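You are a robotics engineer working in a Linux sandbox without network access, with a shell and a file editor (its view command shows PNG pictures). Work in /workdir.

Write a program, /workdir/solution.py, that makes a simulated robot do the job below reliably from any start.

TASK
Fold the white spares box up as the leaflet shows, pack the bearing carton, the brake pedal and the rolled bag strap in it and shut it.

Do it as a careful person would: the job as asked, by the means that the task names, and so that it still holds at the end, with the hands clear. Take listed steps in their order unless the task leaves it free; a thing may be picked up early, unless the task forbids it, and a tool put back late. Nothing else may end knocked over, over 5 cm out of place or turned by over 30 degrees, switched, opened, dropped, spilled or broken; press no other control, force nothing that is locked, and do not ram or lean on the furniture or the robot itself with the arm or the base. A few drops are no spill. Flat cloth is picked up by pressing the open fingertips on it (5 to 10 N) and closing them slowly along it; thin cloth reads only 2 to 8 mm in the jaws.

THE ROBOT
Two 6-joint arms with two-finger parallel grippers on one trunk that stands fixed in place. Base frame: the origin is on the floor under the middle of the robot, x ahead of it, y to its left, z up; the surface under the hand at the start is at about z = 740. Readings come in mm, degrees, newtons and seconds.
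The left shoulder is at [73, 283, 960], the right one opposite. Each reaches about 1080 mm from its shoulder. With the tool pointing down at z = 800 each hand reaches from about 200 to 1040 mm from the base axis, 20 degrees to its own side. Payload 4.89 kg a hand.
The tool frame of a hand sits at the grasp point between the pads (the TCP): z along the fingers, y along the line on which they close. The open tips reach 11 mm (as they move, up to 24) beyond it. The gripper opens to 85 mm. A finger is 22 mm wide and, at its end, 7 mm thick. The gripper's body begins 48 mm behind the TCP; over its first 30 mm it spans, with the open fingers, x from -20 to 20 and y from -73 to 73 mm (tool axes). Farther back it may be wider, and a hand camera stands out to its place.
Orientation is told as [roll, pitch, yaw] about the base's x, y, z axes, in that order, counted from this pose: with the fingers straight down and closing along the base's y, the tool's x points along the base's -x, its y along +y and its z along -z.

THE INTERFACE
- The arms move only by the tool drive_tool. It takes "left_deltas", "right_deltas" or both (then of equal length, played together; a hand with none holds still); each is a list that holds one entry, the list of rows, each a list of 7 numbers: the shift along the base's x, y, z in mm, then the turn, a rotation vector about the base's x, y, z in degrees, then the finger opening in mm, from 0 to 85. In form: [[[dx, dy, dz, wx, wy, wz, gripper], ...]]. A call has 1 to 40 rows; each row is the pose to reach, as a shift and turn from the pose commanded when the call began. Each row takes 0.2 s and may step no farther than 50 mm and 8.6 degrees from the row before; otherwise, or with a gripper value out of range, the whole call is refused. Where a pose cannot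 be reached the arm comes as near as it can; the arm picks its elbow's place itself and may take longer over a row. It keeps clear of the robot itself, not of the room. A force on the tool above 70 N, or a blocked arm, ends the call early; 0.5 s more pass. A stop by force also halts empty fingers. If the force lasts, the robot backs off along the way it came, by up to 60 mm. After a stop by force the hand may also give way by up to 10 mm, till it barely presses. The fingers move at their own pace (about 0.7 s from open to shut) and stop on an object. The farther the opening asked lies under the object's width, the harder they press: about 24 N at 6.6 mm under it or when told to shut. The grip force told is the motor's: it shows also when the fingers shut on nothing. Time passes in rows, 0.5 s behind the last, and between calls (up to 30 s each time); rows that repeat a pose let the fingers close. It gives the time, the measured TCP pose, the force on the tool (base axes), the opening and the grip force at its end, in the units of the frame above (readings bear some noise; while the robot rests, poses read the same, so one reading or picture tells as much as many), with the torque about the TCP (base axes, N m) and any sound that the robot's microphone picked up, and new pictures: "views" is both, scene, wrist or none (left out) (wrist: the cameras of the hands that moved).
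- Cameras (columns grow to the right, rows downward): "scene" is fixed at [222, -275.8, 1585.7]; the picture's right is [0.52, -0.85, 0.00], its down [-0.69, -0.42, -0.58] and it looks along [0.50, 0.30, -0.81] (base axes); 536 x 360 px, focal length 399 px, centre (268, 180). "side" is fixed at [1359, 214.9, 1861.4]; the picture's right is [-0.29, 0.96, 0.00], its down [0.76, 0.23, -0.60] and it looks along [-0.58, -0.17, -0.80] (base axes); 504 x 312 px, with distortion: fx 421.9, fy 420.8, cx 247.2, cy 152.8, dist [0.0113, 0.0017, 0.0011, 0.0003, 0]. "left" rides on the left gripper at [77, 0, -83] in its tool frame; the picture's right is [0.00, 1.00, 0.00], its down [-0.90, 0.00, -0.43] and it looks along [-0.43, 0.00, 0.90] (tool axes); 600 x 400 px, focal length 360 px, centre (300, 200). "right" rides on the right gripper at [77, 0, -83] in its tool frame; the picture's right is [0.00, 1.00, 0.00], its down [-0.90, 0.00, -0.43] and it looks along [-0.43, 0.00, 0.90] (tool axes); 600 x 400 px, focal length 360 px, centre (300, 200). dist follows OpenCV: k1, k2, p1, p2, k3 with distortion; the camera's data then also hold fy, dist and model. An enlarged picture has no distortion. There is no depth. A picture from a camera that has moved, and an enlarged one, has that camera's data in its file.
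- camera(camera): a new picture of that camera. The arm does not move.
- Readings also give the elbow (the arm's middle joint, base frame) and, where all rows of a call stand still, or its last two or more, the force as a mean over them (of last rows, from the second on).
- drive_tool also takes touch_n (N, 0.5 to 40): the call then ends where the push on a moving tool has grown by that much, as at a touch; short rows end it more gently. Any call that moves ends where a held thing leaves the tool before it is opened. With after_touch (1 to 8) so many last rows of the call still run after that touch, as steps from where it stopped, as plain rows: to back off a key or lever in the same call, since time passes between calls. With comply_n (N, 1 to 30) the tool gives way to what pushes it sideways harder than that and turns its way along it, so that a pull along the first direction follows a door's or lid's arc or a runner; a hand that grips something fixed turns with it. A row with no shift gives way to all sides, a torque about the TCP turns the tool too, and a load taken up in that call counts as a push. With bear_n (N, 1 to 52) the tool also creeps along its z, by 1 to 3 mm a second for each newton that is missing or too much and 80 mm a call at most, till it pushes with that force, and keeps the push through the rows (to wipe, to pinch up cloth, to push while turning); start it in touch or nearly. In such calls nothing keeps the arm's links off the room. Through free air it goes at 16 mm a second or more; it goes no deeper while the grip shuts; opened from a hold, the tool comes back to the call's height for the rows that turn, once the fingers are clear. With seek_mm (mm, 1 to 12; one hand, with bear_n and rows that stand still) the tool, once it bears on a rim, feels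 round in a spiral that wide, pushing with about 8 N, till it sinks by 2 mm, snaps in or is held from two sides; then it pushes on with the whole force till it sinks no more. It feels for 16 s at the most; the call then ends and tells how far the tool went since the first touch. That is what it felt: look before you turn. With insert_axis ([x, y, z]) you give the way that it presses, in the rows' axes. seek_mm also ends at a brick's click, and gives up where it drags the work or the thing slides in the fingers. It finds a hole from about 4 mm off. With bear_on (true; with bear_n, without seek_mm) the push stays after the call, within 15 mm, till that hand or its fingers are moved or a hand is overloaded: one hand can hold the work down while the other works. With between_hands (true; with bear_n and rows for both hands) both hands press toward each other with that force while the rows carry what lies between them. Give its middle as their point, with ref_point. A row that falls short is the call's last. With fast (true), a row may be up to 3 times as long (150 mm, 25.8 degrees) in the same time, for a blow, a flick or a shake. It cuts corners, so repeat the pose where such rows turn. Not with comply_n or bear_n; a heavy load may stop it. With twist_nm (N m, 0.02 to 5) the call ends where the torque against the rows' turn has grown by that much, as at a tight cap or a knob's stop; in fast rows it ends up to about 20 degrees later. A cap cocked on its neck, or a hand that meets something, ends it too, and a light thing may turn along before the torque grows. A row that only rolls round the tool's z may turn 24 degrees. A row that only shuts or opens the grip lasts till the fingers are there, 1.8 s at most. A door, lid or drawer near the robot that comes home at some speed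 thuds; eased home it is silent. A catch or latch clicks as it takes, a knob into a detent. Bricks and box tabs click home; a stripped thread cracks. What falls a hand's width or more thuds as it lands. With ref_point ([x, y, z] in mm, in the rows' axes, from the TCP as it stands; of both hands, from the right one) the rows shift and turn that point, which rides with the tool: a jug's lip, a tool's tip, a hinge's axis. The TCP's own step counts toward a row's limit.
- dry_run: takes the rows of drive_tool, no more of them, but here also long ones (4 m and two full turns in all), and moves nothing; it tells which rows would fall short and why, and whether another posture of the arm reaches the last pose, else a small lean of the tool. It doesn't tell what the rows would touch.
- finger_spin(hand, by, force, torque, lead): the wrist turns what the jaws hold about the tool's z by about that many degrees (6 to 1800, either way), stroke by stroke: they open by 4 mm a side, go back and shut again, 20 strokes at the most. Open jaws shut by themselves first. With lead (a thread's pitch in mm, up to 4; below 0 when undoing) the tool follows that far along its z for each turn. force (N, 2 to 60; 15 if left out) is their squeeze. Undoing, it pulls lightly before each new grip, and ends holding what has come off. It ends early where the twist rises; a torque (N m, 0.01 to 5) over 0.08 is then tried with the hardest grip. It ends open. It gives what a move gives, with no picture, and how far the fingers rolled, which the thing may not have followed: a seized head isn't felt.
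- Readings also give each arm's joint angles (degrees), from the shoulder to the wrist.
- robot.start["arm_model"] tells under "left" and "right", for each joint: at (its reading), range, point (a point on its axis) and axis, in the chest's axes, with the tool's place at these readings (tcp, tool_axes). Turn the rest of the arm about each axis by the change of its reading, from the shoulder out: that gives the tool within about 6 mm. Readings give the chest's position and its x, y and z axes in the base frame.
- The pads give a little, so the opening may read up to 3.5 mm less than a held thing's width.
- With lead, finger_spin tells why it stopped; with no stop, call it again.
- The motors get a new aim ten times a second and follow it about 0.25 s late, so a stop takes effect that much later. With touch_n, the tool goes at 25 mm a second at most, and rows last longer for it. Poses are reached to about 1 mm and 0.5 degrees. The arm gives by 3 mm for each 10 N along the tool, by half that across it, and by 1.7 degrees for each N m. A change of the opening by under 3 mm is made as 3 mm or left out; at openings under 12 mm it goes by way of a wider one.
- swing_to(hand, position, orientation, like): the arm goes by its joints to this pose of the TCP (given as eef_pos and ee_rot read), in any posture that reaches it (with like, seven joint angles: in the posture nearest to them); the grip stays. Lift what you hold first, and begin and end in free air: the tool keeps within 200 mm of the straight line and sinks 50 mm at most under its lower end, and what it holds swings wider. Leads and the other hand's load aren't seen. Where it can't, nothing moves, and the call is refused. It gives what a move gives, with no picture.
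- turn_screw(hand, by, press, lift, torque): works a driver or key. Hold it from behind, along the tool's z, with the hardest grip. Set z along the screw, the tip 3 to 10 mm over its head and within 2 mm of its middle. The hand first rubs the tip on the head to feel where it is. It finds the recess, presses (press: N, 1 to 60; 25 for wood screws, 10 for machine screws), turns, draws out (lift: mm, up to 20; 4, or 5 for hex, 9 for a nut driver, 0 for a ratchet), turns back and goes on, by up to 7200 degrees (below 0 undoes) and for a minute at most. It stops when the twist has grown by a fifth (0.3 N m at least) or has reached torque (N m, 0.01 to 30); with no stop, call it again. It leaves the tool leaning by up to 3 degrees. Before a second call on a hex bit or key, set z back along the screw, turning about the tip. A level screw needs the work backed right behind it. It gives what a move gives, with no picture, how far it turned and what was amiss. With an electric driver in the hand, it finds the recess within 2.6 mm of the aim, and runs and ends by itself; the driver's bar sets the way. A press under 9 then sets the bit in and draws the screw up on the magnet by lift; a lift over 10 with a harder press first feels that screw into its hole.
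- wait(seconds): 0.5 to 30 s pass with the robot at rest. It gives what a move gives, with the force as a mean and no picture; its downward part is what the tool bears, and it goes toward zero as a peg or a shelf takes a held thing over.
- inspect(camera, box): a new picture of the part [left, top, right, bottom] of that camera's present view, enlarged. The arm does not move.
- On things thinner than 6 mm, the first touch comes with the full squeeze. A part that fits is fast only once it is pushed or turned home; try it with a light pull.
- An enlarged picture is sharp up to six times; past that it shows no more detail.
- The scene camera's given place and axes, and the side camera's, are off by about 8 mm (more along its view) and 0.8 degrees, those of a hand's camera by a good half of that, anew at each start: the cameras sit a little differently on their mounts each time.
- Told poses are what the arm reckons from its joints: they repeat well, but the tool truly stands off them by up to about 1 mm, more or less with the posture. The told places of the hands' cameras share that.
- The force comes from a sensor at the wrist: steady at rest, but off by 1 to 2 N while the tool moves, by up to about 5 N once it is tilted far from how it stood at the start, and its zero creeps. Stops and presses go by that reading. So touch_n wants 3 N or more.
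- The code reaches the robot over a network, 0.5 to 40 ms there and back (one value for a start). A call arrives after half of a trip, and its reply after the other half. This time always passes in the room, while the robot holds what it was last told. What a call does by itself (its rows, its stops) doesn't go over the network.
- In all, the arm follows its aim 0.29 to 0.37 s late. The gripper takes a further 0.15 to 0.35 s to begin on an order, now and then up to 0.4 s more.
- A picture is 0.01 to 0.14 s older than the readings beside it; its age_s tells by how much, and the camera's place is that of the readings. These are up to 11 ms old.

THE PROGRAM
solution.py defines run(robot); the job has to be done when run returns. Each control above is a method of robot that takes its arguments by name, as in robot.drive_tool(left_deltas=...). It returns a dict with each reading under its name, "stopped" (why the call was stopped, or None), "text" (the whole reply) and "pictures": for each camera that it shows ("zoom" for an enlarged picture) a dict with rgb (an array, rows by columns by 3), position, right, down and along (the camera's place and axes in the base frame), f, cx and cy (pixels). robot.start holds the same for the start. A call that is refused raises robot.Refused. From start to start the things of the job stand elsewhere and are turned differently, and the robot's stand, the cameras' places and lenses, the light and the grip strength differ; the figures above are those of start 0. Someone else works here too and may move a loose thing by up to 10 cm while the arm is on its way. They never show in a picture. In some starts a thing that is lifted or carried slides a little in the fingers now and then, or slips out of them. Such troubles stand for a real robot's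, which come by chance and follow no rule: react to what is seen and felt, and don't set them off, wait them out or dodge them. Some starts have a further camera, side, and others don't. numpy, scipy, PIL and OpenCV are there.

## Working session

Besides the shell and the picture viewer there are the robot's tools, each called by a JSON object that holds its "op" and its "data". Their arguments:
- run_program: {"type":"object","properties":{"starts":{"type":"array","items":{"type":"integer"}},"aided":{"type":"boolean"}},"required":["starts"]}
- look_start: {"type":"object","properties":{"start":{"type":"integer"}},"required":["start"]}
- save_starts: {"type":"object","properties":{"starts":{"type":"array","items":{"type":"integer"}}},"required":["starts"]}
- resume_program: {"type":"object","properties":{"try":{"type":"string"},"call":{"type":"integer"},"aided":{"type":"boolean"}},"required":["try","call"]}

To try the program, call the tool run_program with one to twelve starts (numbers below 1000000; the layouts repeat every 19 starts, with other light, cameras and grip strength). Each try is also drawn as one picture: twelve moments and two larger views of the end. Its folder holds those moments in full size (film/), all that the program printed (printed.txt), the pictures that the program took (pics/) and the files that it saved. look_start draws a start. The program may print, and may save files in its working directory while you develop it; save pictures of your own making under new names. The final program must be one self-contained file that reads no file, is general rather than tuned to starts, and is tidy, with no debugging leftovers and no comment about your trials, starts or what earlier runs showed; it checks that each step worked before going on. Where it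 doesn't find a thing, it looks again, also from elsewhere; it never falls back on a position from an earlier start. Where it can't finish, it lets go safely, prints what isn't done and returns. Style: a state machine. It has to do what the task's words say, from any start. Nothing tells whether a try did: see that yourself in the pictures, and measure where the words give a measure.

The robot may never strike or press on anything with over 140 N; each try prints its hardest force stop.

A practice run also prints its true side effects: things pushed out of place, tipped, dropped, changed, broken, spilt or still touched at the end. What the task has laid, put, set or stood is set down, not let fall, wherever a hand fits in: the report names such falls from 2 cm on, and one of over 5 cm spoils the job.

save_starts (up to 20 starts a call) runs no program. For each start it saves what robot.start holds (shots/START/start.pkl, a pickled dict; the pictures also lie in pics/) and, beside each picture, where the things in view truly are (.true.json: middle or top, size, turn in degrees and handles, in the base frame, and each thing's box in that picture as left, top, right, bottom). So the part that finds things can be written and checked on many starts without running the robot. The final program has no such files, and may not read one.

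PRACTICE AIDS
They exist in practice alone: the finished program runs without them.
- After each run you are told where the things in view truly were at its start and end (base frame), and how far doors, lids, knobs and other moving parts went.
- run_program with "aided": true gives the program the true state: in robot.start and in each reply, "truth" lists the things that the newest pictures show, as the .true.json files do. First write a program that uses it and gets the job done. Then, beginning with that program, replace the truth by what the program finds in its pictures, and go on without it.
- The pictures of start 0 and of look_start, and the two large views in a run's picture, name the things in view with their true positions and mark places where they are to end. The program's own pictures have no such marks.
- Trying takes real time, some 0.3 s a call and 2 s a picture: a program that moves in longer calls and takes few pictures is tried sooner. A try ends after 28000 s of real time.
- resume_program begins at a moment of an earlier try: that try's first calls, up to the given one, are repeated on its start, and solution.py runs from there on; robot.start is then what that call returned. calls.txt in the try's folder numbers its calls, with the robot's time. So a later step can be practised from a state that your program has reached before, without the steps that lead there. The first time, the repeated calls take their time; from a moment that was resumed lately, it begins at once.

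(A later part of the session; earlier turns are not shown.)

```bash
cd /workdir; cat src/p1_basics.py src/p2_box.py
```

```text
"""Folds the white spares box as its leaflet shows, packs the three spares in it and shuts it.

Lengths are in mm, angles in degrees and forces in N. Everything is found with the two hand cameras.
"""
import itertools
import re

import cv2
import numpy as np
from scipy import ndimage
from scipy.spatial.transform import Rotation

TABLE_Z = 740.0
HANDS = ("left", "right")
OTHER = {"left": "right", "right": "left"}
X, Y, Z = np.eye(3)


class Trouble(Exception):
    """A step did not go as it should."""


# ---------------------------------------------------------------- geometry

def vec(*values):
    return np.array(values, float)


def sin(angle):
    return np.sin(np.radians(angle))


def cos(angle):
    return np.cos(np.radians(angle))


def heading(angle):
    return vec(cos(angle), sin(angle), 0)


def bearing(v):
    return np.degrees(np.arctan2(v[1], v[0]))


def wrap(angle, period=360):
    return (angle + period / 2) % period - period / 2


def length(v):
    return np.linalg.norm(v, axis=-1)


def unit(v):
    return v / np.maximum(length(v), 1e-9)[..., None]


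def turn(rotation_vector):
    return cv2.Rodrigues(np.radians(rotation_vector))[0]


def put(place, points):
    """Base-frame positions of points given in the frame of a place (x, y, yaw) on the table."""
    return points @ turn(Z * place[2]).T + (place[0], place[1], TABLE_Z)


def seen_from(place, points):
    """The reverse of put."""
    return (points - vec(place[0], place[1], TABLE_Z)) @ turn(Z * place[2])


# ---------------------------------------------------------------- hand poses
# A pose is [x, y, z of the shut fingertips, bearing of the hand camera, lean x, lean y, opening].

TIP = 23.8
DOWN = np.diag([-1.0, 1.0, -1.0])
FINGERTIP = np.array([(side * x, y, rise) for side in (1, -1) for x, y, rise in
                      ((8, 0, 0), (8, 6, 0), (11, 6, 3), (7, 11, 6.5), (7, 12.5, 11))])


def pose(point, camera, toward=0, lean=0, opening=0):
    return vec(*point, camera, lean * cos(toward), lean * sin(toward), opening)


def tool_axes(q):
    return turn(vec(-q[5], q[4], 0)) @ turn(Z * (q[3] - 180)) @ DOWN


def tcp(q):
    return q[:3] - TIP * tool_axes(q)[:, 2]


def placed(place, q):
    """The base-frame pose for one given in the frame of a place."""
    return vec(*put(place, q[:3]), q[3] + place[2], *(turn(Z * place[2])[:2, :2] @ q[4:6]), q[6])


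def unplaced(place, q):
    return vec(*seen_from(place, q[:3]), q[3] - place[2], *(q[4:6] @ turn(Z * place[2])[:2, :2]), q[6])


def shifted(q, shift=(0, 0, 0), opening=None):
    return vec(*(q[:3] + shift), *q[3:6], q[6] if opening is None else opening)


def at_height(q, z):
    return shifted(q, Z * (z - q[2]))


def drawn_back(q, distance):
    return shifted(q, -tool_axes(q)[:, 2] * distance)


def tip_rise(opening):
    """How far the fingertips draw back as they open."""
    return 56.7 - np.sqrt(57 ** 2 - (opening / 2 - 6.3) ** 2)


def foremost(q, direction):
    """Offset of the point of the fingertips that lies farthest along a direction."""
    points = np.vstack([FINGERTIP * (1, side, -1) + (0, side * q[6] / 2, -tip_rise(q[6]))
                        for side in (1, -1)]) @ tool_axes(q).T
    weights = np.exp((points @ direction - max(points @ direction)) / 0.2)
    return weights @ points / weights.sum()


def touching(q, direction):
    """Shifts a pose so that the fingertips, coming along a direction, just touch its point."""
    return shifted(q, -foremost(q, direction))


def standing(q, z):
    """Shifts a pose so that the lowest point of the fingertips is at height z."""
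    return at_height(q, z - foremost(q, -Z)[2])


def by_pad(q, direction):
    """Shifts an open pose so that the tip of the pad that faces along a direction is at its point."""
    axes = tool_axes(q)
    return shifted(q, axes[:, 1] * np.sign(axes[:, 1] @ direction) * q[6] / 2 + axes[:, 2] * tip_rise(q[6]))


def viewing(target, height, camera, tilt=25.6):
    """The pose in which the hand camera looks at a point from that height above it."""
    q = pose((0, 0, 0), camera, camera + 180, 25.6 - tilt, 85)
    along = tool_axes(q) @ vec(-0.43, 0, 0.9)
    return shifted(q, target + along * height / along[2] - tool_axes(q) @ vec(77, 0, -83 - TIP))


def arm_joints(hand, q):
    """The arm's corners from flange to shoulder at a base-frame pose, and how far it is from stretched or folded."""
    side = 1 if hand == "left" else -1
    shoulder, up = vec(60, 420 * side, 960), -tool_axes(q)[:, 2]
    flange = q[:3] + 266 * up
    span = flange - shoulder
    out = heading(bearing(span) + side * (90 + np.degrees(np.arcsin(min(1, 134 / length(span[:2]))))))
    wrist = flange - 100 * unit(np.cross(out * side, up))
    span = wrist + 134 * out - shoulder
    along = min(425, (span @ span + 425 ** 2 - 392 ** 2) / (2 * length(span)))
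    elbow = shoulder + along * unit(span) + np.sqrt(425 ** 2 - along ** 2) * np.cross(unit(span), out * side)
    corners = flange, wrist, wrist + 127 * out, elbow - 7 * out, elbow - 137 * out, shoulder - 137 * out
    return corners, min(817 - length(span), length(span) - 158)


def reach_left(hand, q):
    return arm_joints(hand, q)[1]


def arm_balls(hand, q):
    """The hand (the first 17 rows) and its arm as rows of x, y, z, radius."""
    flange, wrist, forearm_end, elbow, upper_end, shoulder = arm_joints(hand, q)[0]
    half = q[6] / 2
    finger = ((half + 2, 8, 11), (half + 2, 28, 12), (half + 12, 52, 17), (max(half, 20) + 16, 72, 19), (44, 90, 19))
    gripper = np.array([(0, side * y, -rise, radius) for side in (1, -1) for y, rise, radius in finger]
                       + [(0, 0, -95, 30), (0, 0, -140, 40), (78, 0, -122, 30), (48, 0, -128, 20), (-42, 0, -124, 18)])
    links = ((flange - 0.4 * (flange - q[:3]), flange + 0.08 * (flange - q[:3]), 5, 42),
             (flange, wrist + 0.2 * (wrist - flange), 5, 42),
             (wrist, forearm_end + 0.15 * (forearm_end - wrist), 5, 42),
             (forearm_end, elbow, 10, 42),
             (elbow, upper_end + 0.15 * (upper_end - elbow), 4, 88),
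             (upper_end, shoulder, 7, 78))
    return np.vstack([np.c_[q[:3] + gripper[:, :3] @ tool_axes(q).T, gripper[:, 3]]]
                     + [np.c_[np.linspace(a, b, count), np.full(count, radius)] for a, b, count, radius in links])


def gap(balls, others):
    return (length(balls[:, None, :3] - others[:, :3]) - balls[:, 3:] - others[:, 3]).min()


# ---------------------------------------------------------------- the box
# Box frame: the origin is under the middle of the base, y points to the lid and x to the right side.

CARD = 3.0
SIDE_X, SIDE_HEIGHT = 91.4, 45.3
EAR_Y = 63.3
WALL_Y, WALL_HEIGHT, WALL_TOP = 66.6, 45.1, 6.6
LID_DEPTH, FLAP_DEPTH = 122.9, 37.0
WING_X, WING_DEPTH = 86.8, 37.2
LID_Y = WALL_Y + WALL_HEIGHT
FLAP_Y = LID_Y + LID_DEPTH
BLANK_MIDDLE = 50 * Y
SIDE_NAME = {1: "right", -1: "left"}


class Panel:
    """A convex piece of the flat blank; its outline begins and ends on the crease to its parent."""

    def __init__(self, parent, outline):
        self.parent = parent
        self.corners = np.c_[np.array(outline, float), np.full(len(outline), CARD / 2)]
        middle = self.corners.mean(0)
        self.edges = np.roll(self.corners, -1, 0) - self.corners
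        outward = unit(np.cross(self.edges, Z))
        self.outward = outward * np.sign(((self.corners - middle) * outward).sum(1))[:, None]
        self.axis = np.cross(Z, self.outward[-1])
        self.normals = np.vstack([self.outward, Z, -Z])
        self.offsets = np.r_[(self.outward * self.corners).sum(1), CARD, 0]
        shares = [(np.arange(n) + 0.5) / n for n in np.maximum(1, (length(self.edges) / 6).astype(int))]
        edge = np.concatenate([np.full(len(share), i) for i, share in enumerate(shares)])
        rim = self.corners[edge] + np.concatenate(shares)[:, None] * self.edges[edge]
        self.rim = np.vstack([rim + Z * CARD / 2, rim - Z * CARD / 2])
        self.rim_way = np.tile(unit(self.edges)[edge], (2, 1))
        self.face = np.vstack([middle + share * (rim[::2] - middle) for share in (1, 0.7, 0.35)])

    def covers(self, points):
        return (points @ self.normals.T < self.offsets).all(-1)


def make_panels():
    def both_halves(*half):
        return list(half) + [(-x, y) for x, y in half[::-1]]

    top_y = -LID_Y - WALL_TOP
    panels = {
        "base": Panel(None, both_halves((SIDE_X, -WALL_Y), (SIDE_X, WALL_Y))),
        "front wall": Panel("base", both_halves((92.5, -WALL_Y), (92.5, -LID_Y))),
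        "wall top": Panel("front wall", both_halves((89, -LID_Y), (89, top_y))),
        "inner wall": Panel("wall top", both_halves((89, top_y), (86, -161.5))),
        "back wall": Panel("base", both_halves((SIDE_X, WALL_Y), (SIDE_X, LID_Y))),
        "lid": Panel("back wall", both_halves((87.8, LID_Y), (87.8, FLAP_Y))),
        "flap": Panel("lid", both_halves((82, FLAP_Y), (71, FLAP_Y + FLAP_DEPTH))),
    }
    one_side = {
        "side": ("base", [(SIDE_X, -EAR_Y), (136.7, -EAR_Y), (136.7, EAR_Y), (SIDE_X, EAR_Y)]),
        "front ear": ("{} side", [(134.6, -EAR_Y), (134.6, -102), (124.6, -122.2), (94.8, -122.2), (94.8, -EAR_Y)]),
        "back ear": ("{} side", [(134.6, EAR_Y), (134.6, 96), (124.4, 116), (94.4, 116), (94.4, EAR_Y)]),
        "wing": ("lid", [(WING_X, 117), (102.4, 123.7), (114.4, 139.3), (124, 159), (124, 214), (WING_X, 228)]),
    }
    for (sign, side), (name, (parent, outline)) in itertools.product(SIDE_NAME.items(), one_side.items()):
        panels[f"{side} {name}"] = Panel(parent.format(side), [(sign * x, y) for x, y in outline])
    for panel in panels.values():
        beyond = panel.corners + panel.edges / 2 + panel.outward / 2
        creased = np.any([other.covers(beyond) for other in panels.values()], 0)
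        panel.white = np.r_[creased, True, True]
    return panels


PANELS = make_panels()


class Box:
    """Where the box is, how far each crease is folded and which panel lies on the table."""

    def __init__(self, place, folds=(), lying="base"):
        self.place = vec(*place)
        self.folds = {**dict.fromkeys(PANELS, 0.0), **dict(folds)}
        self.lying = lying

    def but(self, folds=(), place=None):
        return Box(self.place if place is None else place, {**self.folds, **dict(folds)}, self.lying)

    def frames(self):
        """For each panel, the rotation and shift that carry it from the flat blank to the base frame."""
        frames = {"base": (np.eye(3), np.zeros(3))}
        for name, panel in list(PANELS.items())[1:]:
            rotation, shift = frames[panel.parent]
            folded = rotation @ turn(panel.axis * self.folds[name])
            frames[name] = folded, shift + (rotation - folded) @ panel.corners[0]
        rotation, shift = frames[self.lying]
        down = turn(Z * self.place[2]) @ rotation.T
        return {name: (down @ r, down @ (s - shift) + put(self.place, np.zeros(3))) for name, (r, s) in frames.items()}

    def points(self, part="rim"):
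        """The points of the panels' rims, corners or faces in the base frame."""
        return np.vstack([getattr(PANELS[name], part) @ r.T + s for name, (r, s) in self.frames().items()])

    def rim_ways(self):
        return np.vstack([PANELS[name].rim_way @ r.T for name, (r, _) in self.frames().items()])

    def shows_white(self, eye, rays):
        """For each ray from the eye: does it first meet a white face, not a cut edge or the table?"""
        depth, white = np.full(len(rays), np.inf), np.zeros(len(rays), bool)
        for name, (rotation, shift) in self.frames().items():
            panel = PANELS[name]
            slope = panel.normals @ rotation.T @ rays.T + 1e-12
            reach = (panel.offsets - panel.normals @ rotation.T @ (eye - shift))[:, None] / slope
            entries = np.where(slope < 0, reach, 0)
            entry = entries.max(0)
            hit = (entry < np.where(slope > 0, reach, np.inf).min(0)) & (entry < depth)
            depth[hit], white[hit] = entry[hit], panel.white[entries[:, hit].argmax(0)]
        return white


RIM_OWNER = np.concatenate([[name] * len(panel.rim) for name, panel in PANELS.items()])
```

```bash
cd /workdir; cat src/p3_vision.py src/p4_table.py
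```

```text
# ---------------------------------------------------------------- pictures

class View:
    """A picture of a hand camera. The mount is that camera's shift and turn from its told place."""

    def __init__(self, picture, hand, mount, balls):
        self.hand, self.mount, self.focal = hand, mount, picture["f"]
        self.centre = vec(picture["cx"], picture["cy"]) - 0.5
        self.told_eye = vec(*picture["position"])
        self.told_axes = np.array([picture["right"], picture["down"], picture["along"]]).T
        rgb = picture["rgb"]
        if "dist" in picture:
            lens = np.array([[self.focal, 0, self.centre[0]], [0, picture["fy"], self.centre[1]], [0, 0, 1]])
            plain = np.array([[self.focal, 0, self.centre[0]], [0, self.focal, self.centre[1]], [0, 0, 1]])
            rgb = cv2.undistort(rgb, lens, vec(*picture["dist"]), None, plain)
        self.rgb = cv2.GaussianBlur(rgb.astype(np.float32), (0, 0), 0.7)
        self.logs = np.log(self.rgb + 6)
        self.whiteness = self.logs[..., 2] - 0.4 * self.logs[..., 0]
        rows, columns = rgb.shape[:2]
        rays = self.rays(np.dstack(np.meshgrid(np.arange(2, columns, 4), np.arange(2, rows, 4))))
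        offsets = balls[:, :3] - self.eye
        ahead = np.sqrt(np.maximum(0, length(offsets) ** 2 - (balls[:, 3] + 4) ** 2))
        in_front = (offsets @ self.axes[:, 2] > 20) & (ahead > 0)
        hidden = (rays @ offsets[in_front].T > ahead[in_front]).any(-1)
        self.open = cv2.resize((~hidden).astype(np.float32), (columns, rows))

    @property
    def eye(self):
        return self.told_eye + self.told_axes @ self.mount[:3]

    @property
    def axes(self):
        return self.told_axes @ turn(self.mount[3:])

    def project(self, points):
        local = (points - self.eye) @ self.axes
        return self.centre + self.focal * local[..., :2] / np.maximum(local[..., 2:], 1)

    def rays(self, pixels):
        plane = (pixels - self.centre) / self.focal
        return unit(np.concatenate([plane, np.ones_like(plane[..., :1])], -1)) @ self.axes.T

    def sees(self, pixels):
        return sample(self.open, pixels) > 0.99


def sample(image, pixels):
    """The image at pixels (any shape by 2), 0 outside it."""
    count = pixels.size // 2
    grid = np.zeros((count // 1024 + 1, 1024, 2), np.float32)
    grid.reshape(-1, 2)[:count] = pixels.reshape(-1, 2)
    values = cv2.remap(image, grid, None, cv2.INTER_LINEAR)
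    return values.reshape((-1,) + image.shape[2:])[:count].reshape(pixels.shape[:-1] + image.shape[2:])


def across(ways):
    return np.stack([ways[..., 1], -ways[..., 0]], -1)


def white_edges(view, box, width=1.2):
    """The rim points at which white should end in the view: numbers, pixels and ways out of the white."""
    points = box.points()
    pixels = view.project(points)
    normals = across(unit(view.project(points + box.rim_ways()) - pixels))
    beside = np.vstack([pixels - width * normals, pixels + width * normals])
    before, behind = box.shows_white(view.eye, view.rays(beside)).reshape(2, -1)
    numbers = np.flatnonzero(before != behind)
    return numbers, pixels[numbers], (normals * np.where(before, 1, -1)[:, None])[numbers]


def find_edges(view, pixels, normals, reach):
    """Near each pixel, how far along its normal the whiteness drops, and how clearly (0 to 1)."""
    steps = np.arange(-reach - 1.5, reach + 1.6, 0.5)
    lines = pixels[:, None] + steps[:, None] * normals[:, None]
    profile = np.mean([sample(view.whiteness, lines + k * across(normals)[:, None]) for k in (-2, -1, 0, 1, 2)], 0)
    drop, steps = profile[:, :-4] - profile[:, 4:], steps[2:-2]
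    best = 1 + (drop / (1 + 0.5 * (steps / reach) ** 2))[:, 1:-1].argmax(1)
    low, top, high = (drop[np.arange(len(drop)), best + k] for k in (-1, 0, 1))
    offset = steps[best] + 0.25 * np.clip((high - low) / np.maximum(2 * top - low - high, 1e-6), -2, 2)
    return offset, np.clip((top - 0.04) / 0.12, 0, 1) * view.sees(lines).all(1)


def evidence(view, box, reach=1.5):
    """For each edge point that should show: its panel, and how well the view bears it out (0 to 1)."""
    numbers, pixels, normals = white_edges(view, box)
    seen = view.sees(pixels + 4 * normals) & view.sees(pixels - 4 * normals)
    return RIM_OWNER[numbers[seen]], find_edges(view, pixels[seen], normals[seen], reach)[1]


def support(view, box):
    """The share of the box's edges that the view bears out; few edges count for less."""
    clearness = evidence(view, box)[1]
    return clearness.sum() / max(len(clearness), 50)


def best_fold(view, box, crease, angles):
    """The box with that crease at the angle which the view bears out best."""
    return max((box.but({crease: angle}) for angle in angles),
               key=lambda trial: (evidence(view, trial, 2)[1] - 0.5).sum())


def fit_box(views, box, creases=(), mounts=(), reaches=(10, 6, 4, 3, 2)):
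    """Fits the box's place, the folds of some creases and, in place, some camera mounts to the views."""
    def applied(values):
        for i, mount in enumerate(mounts):
            mount[:] = values[3 + len(creases) + 6 * i:][:6]
        return box.but(zip(creases, values[3:]), values[:3])

    def misses(values):
        points = applied(values).points()
        return np.concatenate([((view.project(points[numbers]) - found) * normals).sum(1)
                               for view, numbers, found, normals, _ in matches])

    values = np.r_[box.place, [box.folds[name] for name in creases], *mounts]
    expected = np.r_[values[:3 + len(creases)], np.zeros(6 * len(mounts))]
    spread = np.r_[10, 10, 3, [5] * len(creases), [3, 3, 3, 0.4, 0.4, 0.4] * len(mounts)]
    for reach in reaches:
        matches = []
        for view in views:
            numbers, pixels, normals = white_edges(view, applied(values))
            offset, clearness = find_edges(view, pixels, normals, reach)
            matches.append((view, numbers, pixels + offset[:, None] * normals, normals, clearness))
        for _ in range(3):
            miss = misses(values)
            slopes = np.array([misses(values + step) - miss for step in 0.01 * np.eye(len(values))]) / 0.01
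            weighted = slopes * np.concatenate([match[4] for match in matches]) / (1 + (3 * miss / reach) ** 2)
            values = values - np.linalg.solve(weighted @ slopes.T + np.diag(spread ** -2),
                                              weighted @ miss + (values - expected) / spread ** 2)
    return applied(values)


def best_shift(view, image, inner, outer, shifts, contrast):
    """The shift at which the image is most clearly higher at the inner points than at the outer, and its score."""
    pixels = [view.project((points + shifts[:, None]).astype(np.float32)) for points in (inner, outer)]
    step = np.tanh((sample(image, pixels[0]) - sample(image, pixels[1])) / contrast)
    scores = (step * (view.sees(pixels[0]) & view.sees(pixels[1]))).mean(1)
    return scores.max(), shifts[scores.argmax()]


def grid(radius, step):
    line = np.arange(-radius, radius + step / 2, step)
    shifts = np.array([(x, y, 0) for x in line for y in line])
    return shifts[length(shifts) < radius + step / 2]


def search_box(view, box, radius, yaws):
    """The box of this shape, within a radius of its place and at one of the yaws, that fits the view best."""
    results = []
    image = cv2.GaussianBlur(view.whiteness, (0, 0), 2)
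    for yaw in yaws:
        trial = box.but(place=(*box.place[:2], yaw))
        numbers, pixels, normals = white_edges(view, trial, 6)
        some = np.linspace(0, len(numbers) - 1, 90).astype(int)
        depth = length(trial.points()[numbers[some]] - view.eye)[:, None]
        inner, outer = (view.eye + depth * view.rays(pixels[some] + k * normals[some]) for k in (-6, 6))
        score, shift = best_shift(view, image, inner, outer, grid(radius, 9), 0.25)
        results.append((score, *(box.place[:2] + shift[:2]), yaw))
    return box.but(place=max(results)[1:])


# ---------------------------------------------------------------- the spares

class Spare:
    """A thing to pack, with its widths across y and x and the place that it gets in the box's frame."""

    def __init__(self, name, outline, height, widths, slot, colour, least):
        self.name, self.height, self.widths, self.slot = name, height, widths, vec(*slot)
        self.colour, self.least = vec(*colour), least
        self.solid = np.array([(x, y, z) for x, y in outline for z in (0, height)], float)


def make_spares():
    """The colour weighs the logarithms of red, green and blue; a spare shows at least the value after it."""
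    carton = [(x, y) for x in (-20, 20) for y in (-25, 25)]
    pedal = [(x, side * y) for side in (1, -1) for x, y in ((-27, 15), (-23, 19.3), (24, 14.5), (27, 11))]
    roll = [21 * heading(angle)[:2] for angle in range(0, 360, 20)]
    return [Spare("brake pedal", pedal, 16, (36, 54), (1, 4, 90), (1, -1, 0), 0.5),
            Spare("bearing carton", carton, 18, (50, 40), (51, 4, 0), (-1, 0, 1), 0.22),
            Spare("rolled bag strap", roll, 19, (42, 42), (-50, 4, 0), (-1.7, 0, 0.7), 0.55)]


PEDAL, CARTON, STRAP = SPARES = make_spares()


def card_colour(views, box):
    """The logarithms of red, green and blue of the white card in a camera's views."""
    points = put(box.place, grid(80, 8) + (0, 40, CARD))
    colours = np.vstack([sample(view.logs, view.project(points))[view.sees(view.project(points))] for view in views])
    return np.median(colours[colours.max(1) <= max(np.log(245), np.percentile(colours.max(1), 10))], 0)


def spare_image(view, spare, white):
    """A picture that is high where the spare's colour shows."""
    colours = view.logs - np.float32(white)
    image = colours @ spare.colour
    if spare is STRAP:
        size = int(80 * view.focal / (view.eye[2] - TABLE_Z))
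        image -= cv2.morphologyEx(cv2.blur(image, (5, 5)), cv2.MORPH_OPEN, np.ones((size, size)))
        image -= 4 * sum(np.maximum(0, colours @ other.colour - 0.3) for other in (CARTON, PEDAL))
    return np.float32(np.clip(image, 0, 4 * spare.least))


def fit_spare(view, image, spare, place, floor):
    """Score and place of the spare, standing at the height floor, that fits the image best near a place."""
    for radius, step, turns, width in ((12, 3, range(0, 360, 15), 4), (3, 0.6, range(-10, 11, 2), 1.5)):
        results = []
        for yaw in place[2] + np.array([0] if spare is STRAP else turns):
            solid = put((*place[:2], yaw), spare.solid + Z * floor)
            hull = cv2.convexHull(view.project(solid).astype(np.float32))[:, 0]
            hull = np.vstack([hull, hull[:1]])
            run = np.r_[0, np.cumsum(length(np.diff(hull, axis=0)))]
            rim = np.array([np.interp(np.linspace(0, run[-1], 48, False), run, column) for column in hull.T]).T
            normals = across(unit(np.roll(rim, -1, 0) - np.roll(rim, 1, 0)))
            depth = length(solid.mean(0) - view.eye)
            inner, outer = (view.eye + depth * view.rays(rim + k * view.focal / depth * normals)
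                            for k in (-width, width))
            score, shift = best_shift(view, image, inner, outer, grid(radius, step), spare.least)
            results.append((score, *(place[:2] + shift[:2]), yaw))
        score, place = max(results)[0], vec(*max(results)[1:])
    return score, place


def spare_sightings(view, spare, white, floor, expected):
    """Score and place of whatever looks like the spare: at the expected place, and elsewhere in the view."""
    image = spare_image(view, spare, white)
    guesses = [expected * (1, 1, 0)]
    for level in (1, 1.6, 2.4, 3.2):
        mask = np.uint8((image > level * spare.least) & (view.open > 0.5))
        mask = cv2.morphologyEx(cv2.morphologyEx(mask, cv2.MORPH_OPEN, np.ones((3, 3))), cv2.MORPH_CLOSE, np.ones((5, 5)))
        _, _, stats, centres = cv2.connectedComponentsWithStats(mask)
        for area, ray in zip(stats[1:, cv2.CC_STAT_AREA], view.rays(centres[1:])):
            depth = (TABLE_Z + floor + spare.height / 2 - view.eye[2]) / min(ray[2], -0.01)
            guess = (view.eye + depth * ray) * (1, 1, 0)
            right_size = 600 < area * (depth / view.focal) ** 2 * (ray @ view.axes[:, 2]) ** 3 < 4000
            if right_size and all(length(guess - other) > 6 for other in guesses):
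                guesses.append(guess)
    return [fit_spare(view, image, spare, guess, floor) for guess in guesses]


# ---------------------------------------------------------------- the table

CELL = 4
MAP_CORNER = vec(100, -640)
MAP_POINTS = np.dstack(np.meshgrid(*(np.arange(start, start + 1280, CELL) for start in MAP_CORNER), TABLE_Z))


def footprint(points, margin=0):
    """The map cells within a margin of the points' convex hull."""
    mask = np.zeros(MAP_POINTS.shape[:2], np.uint8)
    hull = cv2.convexHull(np.int32(np.rint((points[:, :2] - MAP_CORNER) / CELL)))
    cv2.fillConvexPoly(mask, hull, 1)
    return (cv2.polylines(mask, [hull], True, 1, 1 + int(2 * margin / CELL))) > 0


def depth_inside(mask):
    """For each cell, how far inside the mask it lies; negative outside."""
    return np.float32(CELL * (ndimage.distance_transform_edt(mask) - ndimage.distance_transform_edt(~mask)))


def map_value(cells, points):
    return sample(cells, np.clip((points[..., :2] - MAP_CORNER) / CELL, 0, len(cells) - 1))


def border_map(views):
    """For each cell, how sharply the views change there, and whether any of them shows it."""
    total, count = np.zeros((2, *MAP_POINTS.shape[:2]))
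    for view in views:
        logs = cv2.GaussianBlur(np.log(view.rgb + 12), (0, 0), 0.8)
        slope = np.hypot(cv2.Sobel(logs, -1, 1, 0), cv2.Sobel(logs, -1, 0, 1)).max(-1) / 8
        pixels = view.project(MAP_POINTS)
        total += view.sees(pixels) * np.minimum(sample(cv2.dilate(slope, np.ones((3, 3))), pixels), 0.15)
        count += view.sees(pixels)
    return total / np.maximum(count, 1), ndimage.binary_fill_holes(count > 0)


def straight_border(points, sharpness, inside, angle):
    """The clearest border across a bearing, between the robot and a point inside: score, bearing, distance."""
    strip = np.int32(np.clip(np.rint(points @ heading(angle) / CELL), 0, 400))
    mean = np.bincount(strip, sharpness, 401) / np.maximum(np.bincount(strip, minlength=401), 60)
    ridge = (mean - np.maximum(np.roll(mean, 4), np.roll(mean, -4)))[5:max(6, int(inside @ heading(angle) / CELL))]
    return ridge.max(), angle, CELL * (5 + ridge.argmax())


def in_front_of(things, middle):
    """The cells that can be reached in a straight line from the middle without meeting one of the things."""
    sector, distance = np.int32(bearing((MAP_POINTS - middle).T).T + 180) % 360, length(MAP_POINTS - middle)
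    nearest = np.full(360, 2000.0)
    np.minimum.at(nearest, sector[things], distance[things])
    return distance < ndimage.grey_opening(nearest, 15, mode="wrap")[sector]


class Table:
    """The table top as seen in the views: where it ends and where things stand that have to stay."""

    def __init__(self, views, box, spares):
        loose = np.any([footprint(box.points("corners"), 12)]
                       + [footprint(put(place, spare.solid), 28) for spare, place in spares.items()], 0)
        middle = put(box.place, BLANK_MIDDLE)
        sharpness, seen = border_map(views)
        plain = seen & ~loose & (MAP_POINTS[..., 0] > 200)
        corners = [[straight_border(MAP_POINTS[plain], sharpness[plain], middle, angle + square)
                    for square in (0, -90)] for angle in np.arange(0, 90, 0.5)]
        edges = [edge for edge in max(corners, key=lambda pair: pair[0][0] + pair[1][0]) if edge[0] > 0.012]
        if not edges:
            raise Trouble("the table's edge was not found")
        self.to_edge = np.float32(np.min([MAP_POINTS @ heading(angle) - distance for _, angle, distance in edges], 0))
        rest = ~loose & (self.to_edge > 20)
        labels, _ = ndimage.label(rest & (sharpness > 0.085), np.ones((3, 3)))
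        things = rest & (~seen | (labels > 0) & (np.bincount(labels.ravel())[labels] > 40))
        self.to_things = 40 + depth_inside(depth_inside(in_front_of(things, middle)) > 40)

    def edge_room(self, points):
        return map_value(self.to_edge, points)

    def free_room(self, points):
        return map_value(self.to_things, points)

    def ball_room(self, balls):
        """How far the balls keep from the standing things, which may rise steeply from their borders."""
        room = self.free_room(balls) - balls[:, 3]
        return np.maximum(room, balls[:, 2] - balls[:, 3] - TABLE_Z - np.clip(50 - 1.4 * room, 50, 330)).min()
```

```bash
cd /workdir; cat src/p5_arms.py src/p6_paths.py
```

```text
# ---------------------------------------------------------------- the arms

REST = {"left": pose((470, 350, 1000), 180), "right": pose((450, -350, 1000), 180)}
CAMERA_RANGE = {"left": (15, 315), "right": (45, 345)}


class Slipped(Trouble):
    """What a hand carried has left it."""


def camera_bearing(hand, angle):
    """The same bearing, within the turn that this hand's wrist can make."""
    middle = np.mean(CAMERA_RANGE[hand])
    return middle + wrap(angle - middle)


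def wrist_allows(hand, q):
    return CAMERA_RANGE[hand][0] <= q[3] <= CAMERA_RANGE[hand][1]


def in_rows(paths, step, swing):
    """Cuts the hands' paths, which are of equal length, into rows of at most that step and swing."""
    corners = np.array(list(paths.values()))
    rows = []
    for start, end in zip(corners.swapaxes(0, 1), corners.swapaxes(0, 1)[1:]):
        count = max(1, *length(end[:, :3] - start[:, :3]) / step, *length(end[:, 3:6] - start[:, 3:6]) / swing)
        rows += [dict(zip(paths, row)) for row in np.linspace(start, end, int(np.ceil(count - 1e-6)) + 1)[1:]]
    return rows


class Arms:
    """Moves the hands along lists of base-frame poses, and remembers where each is told to be."""

    def __init__(self, robot):
        self.robot, self.reading = robot, robot.start
        self.aims = {hand: self.pose(hand) for hand in HANDS}

    def pose(self, hand):
        axes = Rotation.from_euler("xyz", self.reading[f"{hand}_ee_rot"], degrees=True).as_matrix() @ DOWN
        lean = unit(-axes[:2, 2]) * np.degrees(np.arctan2(length(axes[:2, 2]), -axes[2, 2]))
        camera = camera_bearing(hand, bearing(turn(vec(lean[1], -lean[0], 0)) @ axes[:, 0]))
        return vec(*(self.reading[f"{hand}_eef_pos"] + TIP * axes[:, 2]), camera, *lean, np.clip(self.opening(hand), 0, 85))

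    def opening(self, hand):
        return self.reading[f"{hand}_opening"]

    def force(self, hand):
        return vec(*self.reading[f"{hand}_ft_force"])

    def balls(self):
        return np.vstack([arm_balls(hand, self.pose(hand)) for hand in HANDS])

    def wait(self, seconds):
        self.reading = self.robot.wait(seconds=seconds)

    def picture(self, hand):
        self.wait(0.5)
        return self.robot.camera(camera=hand)["pictures"][hand]

    def check(self, rows):
        """Refuses rows that take an arm out of its reach or the arms into each other, or farther than they are."""
        def room(poses):
            return vec(*(reach_left(hand, poses[hand]) - 3 for hand in HANDS),
                       gap(*(arm_balls(hand, poses[hand]) for hand in HANDS)))

        now = {hand: self.pose(hand) for hand in HANDS}
        short = np.any([room({**now, **row}) for row in rows] < np.minimum(0, room(now) - 4), 0)
        if short.any():
            raise Trouble("the arms would meet" if short[2] else "a pose is out of reach")

    def go(self, paths, step=30, swing=7, settle=0, touch=None, limit=None, carrying=False):
        """Drives the hands along their paths. It says whether a touch of that force ended it; a limit is an error."""
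        rows = in_rows({hand: [self.aims[hand], *path] for hand, path in paths.items()}, step, swing)
        rows += rows[-1:] * settle
        self.check(rows)
        while rows:
            call, rows, told = rows[:40], rows[40:], dict(self.aims)
            deltas = {f"{hand}_deltas": [[self.delta(told[hand], row[hand]) for row in call]] for hand in call[0]}
            self.reading = self.robot.drive_tool(**deltas, **({"touch_n": touch or limit} if touch or limit else {}))
            stopped = self.reading["stopped"]
            if "out of reach" in self.reading["text"]:
                raise Trouble("an arm fell short of its pose")
            if not stopped:
                self.aims.update(call[-1])
                continue
            number = re.search(r"row (\d+)", stopped)
            left_over = call[min(int(number[1]) if number else len(call), len(call)) - 1:]
            self.aims = {hand: shifted(self.pose(hand), opening=q[6]) for hand, q in {**told, **left_over[0]}.items()}
            if "left the tool" not in stopped:
                if touch:
                    return True
                raise Trouble(stopped)
            if carrying:
                raise Slipped("it slipped from the fingers")
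            rest = {hand: [self.aims[hand]] + [row.get(hand, told[hand]) for row in left_over + rows] for hand in HANDS}
            rows = in_rows(rest, 45, 8.3)
        return False

    @staticmethod
    def delta(start, end):
        rotation = Rotation.from_matrix(tool_axes(end) @ tool_axes(start).T).as_rotvec(degrees=True)
        return [float(value) for value in (*(tcp(end) - tcp(start)), *rotation, end[6])]


# ---------------------------------------------------------------- paths, in the box's frame

HOVER = 135
HOLD_LEAN = 28


class Hinge:
    """A crease that lies on the table: a point under it, and the bearing and depth of the panel beyond."""

    def __init__(self, name, point, outward, depth):
        self.name, self.point, self.outward, self.depth = name, vec(*point, 0), outward, depth
        self.out = heading(outward)

    def at_edge(self, camera, radius, angle=0, lean=0):
        """The back of a pad against the panel's edge, which is that far out and raised by that angle."""
        edge = self.out * (6 + radius * cos(angle) + CARD / 2 * sin(angle))
        rise = CARD / 2 * (1 - cos(angle)) + radius * sin(angle) - 6 * sin(lean)
        return pose(self.point + edge + Z * rise, camera, self.outward, lean)

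    def behind(self, camera, radius, angle):
        """The fingertips against the outer face of the panel at that angle."""
        face = self.out * sin(angle) - Z * cos(angle)
        point = self.point + radius * (self.out * cos(angle) + Z * sin(angle)) + (face + Z) * CARD / 2
        q = pose(point, camera, self.outward, 30 * np.clip((170 - angle) / 70, 0, 1))
        return touching(q, -face if angle > 86 else -self.out)

    def under(self, camera, radius):
        """The leaning fingertips just above the table, that far from the crease."""
        return standing(touching(pose(self.point + self.out * radius, camera, self.outward, 30), -self.out), 2)


SIDES = {sign: Hinge(f"{side} side", (sign * SIDE_X, 0), 90 - 90 * sign, SIDE_HEIGHT) for sign, side in SIDE_NAME.items()}
WINGS = {sign: Hinge(f"{side} wing", (sign * WING_X, 186), 90 - 90 * sign, WING_DEPTH) for sign, side in SIDE_NAME.items()}
TOP_OF_FRONT = Hinge("wall top", (0, -LID_Y), -90, 50.3)
FLAP = Hinge("flap", (0, FLAP_Y), 90, FLAP_DEPTH)
TOP_CREASE, FRONT_CREASE, BACK_CREASE = (vec(0, y, CARD / 2) for y in (-LID_Y, -WALL_Y, WALL_Y))
LID_CREASE = BACK_CREASE + WALL_HEIGHT * Z


def holding(x, y, toward, lean=HOLD_LEAN, z=CARD):
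    """Shut fingers set on the card, leaning out of the other hand's way."""
    return standing(pose((x, y, 0), toward, toward, lean), z)


def behind_ear(sign, end, camera, angle):
    """The fingers behind the ear at that end of a standing side. They rise to lift its corner over the base's rim."""
    flat, folded = Y * end, -X * sign
    around = 38 * (flat * cos(angle) + folded * sin(angle)) + 14.5 * (flat * sin(angle) - folded * cos(angle))
    return pose(vec(sign * SIDE_X, end * EAR_Y, np.interp(angle, (55, 108, 150), (7, 21, 7))) + around, camera)


def spoke(angle):
    """The direction of a panel that is raised by that angle from pointing along y."""
    return vec(0, cos(angle), sin(angle))


def scooping(angle, radius, lean, crease=FRONT_CREASE):
    """The lower of the open fingers under the front wall, or under the wall top."""
    return by_pad(pose(crease + radius * spoke(180 - angle), 360, -90, lean, 36), Y)


def pushing(angle, radius):
    """The upper of the open fingers behind the inner wall."""
    return by_pad(pose(FRONT_CREASE + radius * spoke(180 - angle), 360, -90, 50, 40), -Y)


def astride(near, far, least_lean=-90):
    """Open fingers with one pad on each of two points, to either side of a fold."""
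    lean = max(least_lean, bearing((far - near)[1:]))
    return pose(near, 360, -90, lean, length(far - near))


def rolling(wall, top, inner, radius, height):
    """One pad backs the front wall at a height while the other turns the wall top and the inner wall."""
    up, way = 180 - wall, 180 - wall - top - inner
    near = FRONT_CREASE + height * spoke(up) + CARD / 2 * spoke(up + 90)
    far = FRONT_CREASE + WALL_HEIGHT * spoke(up) + WALL_TOP * spoke(up - top) + radius * spoke(way)
    return by_pad(astride(near, far + CARD / 2 * spoke(way + 90)), Y)


def tucking(ajar, flap):
    """One pad on the lid, which stands ajar by that angle, and one on its flap."""
    lid = 180 - ajar
    corner = LID_CREASE + LID_DEPTH * spoke(lid)
    near = corner + 22 * spoke(lid + flap) + CARD / 2 * spoke(lid + flap - 90)
    return by_pad(astride(near, corner - 28 * spoke(lid) + CARD / 2 * spoke(lid - 90), 12), Y)


def on_lid(ajar):
    return by_pad(pose(LID_CREASE + 95 * spoke(180 - ajar) + CARD / 2 * Z, 360, -90, 25, 54), -Y)


def behind_lid(wall, lid, radius=105):
    """Shut fingers on the outside of the lid; both angles count from lying flat behind the box."""
    point = BACK_CREASE + WALL_HEIGHT * spoke(wall) + radius * spoke(lid) + CARD / 2 * spoke(lid - 90)
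    return touching(pose(point, 90, 90, HOLD_LEAN), spoke(max(lid, 62) + 90))


def behind_box(y, z):
    return touching(pose((0, y, z), 90, 90, 20), -Y)


def on_tray(tilt, opening):
    """The grip on the left side, with the tray tipped about the back crease."""
    point = BACK_CREASE + turn(-X * tilt) @ (vec(-SIDE_X, 5, 22) - BACK_CREASE)
    return pose(point, 90, 90, tilt - 45, opening)


def on_side(sign, camera, opening):
    return pose((sign * SIDE_X, 0, 14), camera, opening=opening)


# ---------------------------------------------------------------- plans

BEST_SITE = vec(570, 0, -55)
WORK_AREA = np.array([(side * x, y, 0) for side in (1, -1) for x, y in ((40, -230), (137, -122), (137, 215), (70, 285))])
LID_AREA = np.array([(side * x, y, 0) for side in (1, -1) for x, y in ((130, 170), (130, 205), (40, 280))])
RESTING = {hand: arm_balls(hand, REST[hand]) for hand in HANDS}
HARDEST_POSES = {"left": [FLAP.under(180, 43), behind_lid(42, 42, 123)],
                 "right": [WINGS[1].under(270, 43), SIDES[1].under(270, 51), holding(30, 186, 360),
                           scooping(0, 110, 45), pushing(38, 108)]}


def margin(table, hand, poses):
    """By how much the hand reaches these base-frame poses and keeps off the standing things and the resting arm."""
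    if not all(wrist_allows(hand, q) for q in poses):
        return -np.inf
    balls = np.vstack([arm_balls(hand, q) for q in poses])
    return min(*(reach_left(hand, q) - 8 for q in poses), table.ball_room(balls), gap(balls, RESTING[OTHER[hand]]) - 8)


def local_camera(hand, place, angle):
    """A camera bearing in a place's frame, changed by whole turns to suit the wrist."""
    return camera_bearing(hand, angle + place[2]) - place[2]


def choose_site(table):
    """A place for the folding: near the best one for the arms, well on the table and clear of other things."""
    def cost(place):
        room = table.edge_room(put(place, np.zeros(3)))
        margins = vec(*(margin(table, hand, [placed(place, q) for q in HARDEST_POSES[hand]]) for hand in HANDS),
                      table.free_room(put(place, WORK_AREA)).min(), room - 100)
        return length(place[:2] - BEST_SITE[:2]) + 2 * max(0, 150 - room) + (np.maximum(0, 25 - margins) ** 2).sum()

    return min((BEST_SITE + shift for shift in grid(140, 10) if shift[0] >= -40), key=cost)


def plan_first_side(table, place, sign):
    """Margin, working hand, its camera bearing and the other hand's hold for folding a side where the blank lies."""
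    hinge, plans = SIDES[sign], []
    for worker, camera in itertools.product(HANDS, (90, 270)):
        holder, camera = OTHER[worker], local_camera(worker, place, camera)
        start = hinge.at_edge(camera, hinge.depth + 7)
        work = [placed(place, q) for q in (at_height(start, HOVER), start, hinge.under(camera, hinge.depth + 6),
                                           *(hinge.behind(camera, 35, angle) for angle in (60, 100, 135, 165)))]
        own = margin(table, worker, work)
        if own < 0:
            continue
        balls = np.vstack([arm_balls(worker, q) for q in (*np.linspace(REST[worker], work[0], 6), *work[1:])])
        for toward, y, lean in itertools.product(range(0, 360, 15), (0, -35, 35), (HOLD_LEAN, 20)):
            hold = holding(-40 * sign, y, local_camera(holder, place, toward), lean)
            poses = [placed(place, q) for q in (hold, at_height(hold, HOVER))]
            room = min(own, margin(table, holder, poses), 25)
            if room > 0:
                plans.append((min(room, gap(arm_balls(holder, poses[0]), balls) - 3) - abs(y) / 20, worker, camera, hold))
    return max(plans, key=lambda plan: plan[0], default=(-np.inf,))


def plan_slide(table, place, site, sign):
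    """Margin, hand, camera bearing and the places on the way for sliding the blank to the site by a standing side."""
    share = np.linspace(0, 1, 21)[:, None]
    start, end = (vec(*put(p, BLANK_MIDDLE)[:2], p[2]) for p in (place, site))
    outline, plans = Box((0, 0, 0)).points("corners") - Z * TABLE_Z, []
    for detour in grid(60, 30):
        middles = start + share * (end - start) + 4 * share * (1 - share) * detour
        places = [vec(*put(middle, -BLANK_MIDDLE)[:2], middle[2]) for middle in middles]
        room = np.array([min(table.free_room(put(p, outline)).min(), table.edge_room(put(p, BLANK_MIDDLE)) - 50) for p in places])
        room = (room - np.minimum(0, room[0] - 12) * (1 - share[:, 0]) ** 3).min()
        for hand, camera in itertools.product(HANDS, (90, 270)):
            camera = local_camera(hand, place, camera)
            grips = [placed(p, on_side(sign, camera, 44)) for p in places[::4]]
            reach = margin(table, hand, grips + [shifted(grips[0], Z * HOVER)])
            plans.append((min(room, reach, 25) - length(detour) / 20, hand, camera, places))
    return max(plans, key=lambda plan: plan[0])


def gripping(spare, place, floor, camera, lean, opening):
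    """The open hand round a spare; it leans toward its camera to reach farther."""
    q = pose(put(place, Z * (floor + spare.height / 2)), camera, camera, lean)
    advance = (q[2] + foremost(q, -Z)[2] - TABLE_Z - floor - 3) / cos(lean)
    return shifted(drawn_back(q, -advance), opening=opening)


def clear_height(hand, q, points, load=0):
    """The lowest height of the fingertips at which the hand, and a load of that radius, clear the points."""
    balls = np.vstack([arm_balls(hand, q)[:17], (*q[:3] + Z * (load - 3), load)])
    apart = length(balls[:, None, :2] - points[:, :2])
    reach = balls[:, 3:] + 3
    lift = np.sqrt(np.maximum(0, reach ** 2 - apart ** 2))
    lift[-1] = load
    return q[2] + np.where(apart < reach, points[:, 2] + lift - balls[:, 2:3], -np.inf).max()


def low_way(hand, start, end, obstacles, load, spacing, detour=(0, 0, 0)):
    """Poses from start to end, bowed by a detour and no higher than the obstacles ask for."""
    share = np.linspace(0, 1, int(max(length(end[:2] - start[:2]) / 20, abs(end[3] - start[3]) / 8)) + 2)[:, None]
    poses = start + share * (end - start) + 4 * share * (1 - share) * vec(*detour, 0, 0, 0, 0)
    heights = [max(TABLE_Z + 12, clear_height(hand, q, obstacles, load)) + spacing for q in poses]
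    return [at_height(q, max(q[2], z)) for q, z in zip(poses, ndimage.maximum_filter1d(heights, 3))]


def grips(table, hand, spare, place, floor, obstacles, lean, twists, play):
    """Twist against the spare, width and pose of each grip for which the hand has room."""
    for twist in twists:
        width = spare.widths[twist % 180 == 90]
        q = gripping(spare, place, floor, camera_bearing(hand, place[2] + twist), lean, width + play)
        if margin(table, hand, [q, shifted(q, Z * 90)]) > 0 and clear_height(hand, q, obstacles) <= q[2]:
            yield twist, width, q


def plan_carry(table, spare, place, floor, goals, goal_floor, obstacles, leans):
    """Hand, width and the grips at both ends for taking a spare to the first goal that can be reached, or None."""
    twists = range(0, 360, 30 if spare is STRAP else 90)
    picks = [(lean, hand, play, *grip) for lean, hand, play in itertools.product(leans, HANDS, (22, 10))
             for grip in grips(table, hand, spare, place, floor, obstacles, lean, twists, play)]
    for goal in goals if picks else ():
        plans = []
        for lean, hand in sorted({pick[:2] for pick in picks}):
            puts = list(grips(table, hand, spare, goal, goal_floor, obstacles, lean, range(0, 360, 90), 12))
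            for (_, _, play, twist, width, start), (end_twist, end_width, end) in itertools.product(
                    [pick for pick in picks if pick[:2] == (lean, hand)], puts):
                effort = (20 * lean - 10 * play + abs(end[3] - start[3]) + abs(start[3] - 180) / 2
                          + 100 * (end_twist % 180 > 0 and goal_floor > 0) + 100 * (twist % 180 > 0 and spare is PEDAL))
                if width == end_width and margin(table, hand, [shifted((start + end) / 2, Z * 30)]) > 0:
                    plans.append((effort, hand, width, start, end))
        if plans:
            return min(plans, key=lambda plan: plan[0])[1:]
    return None


def handy(site, points):
    """Whether spares at these points have a low way into the box, past its raised lid."""
    local = seen_from(site, points)
    near = [length(points[..., :2] - (60, 420 * side)) < 850 for side in (1, -1)]
    return (local[..., 1] < 0.4 * np.abs(local[..., 0])) & (near[0] | near[1])
```

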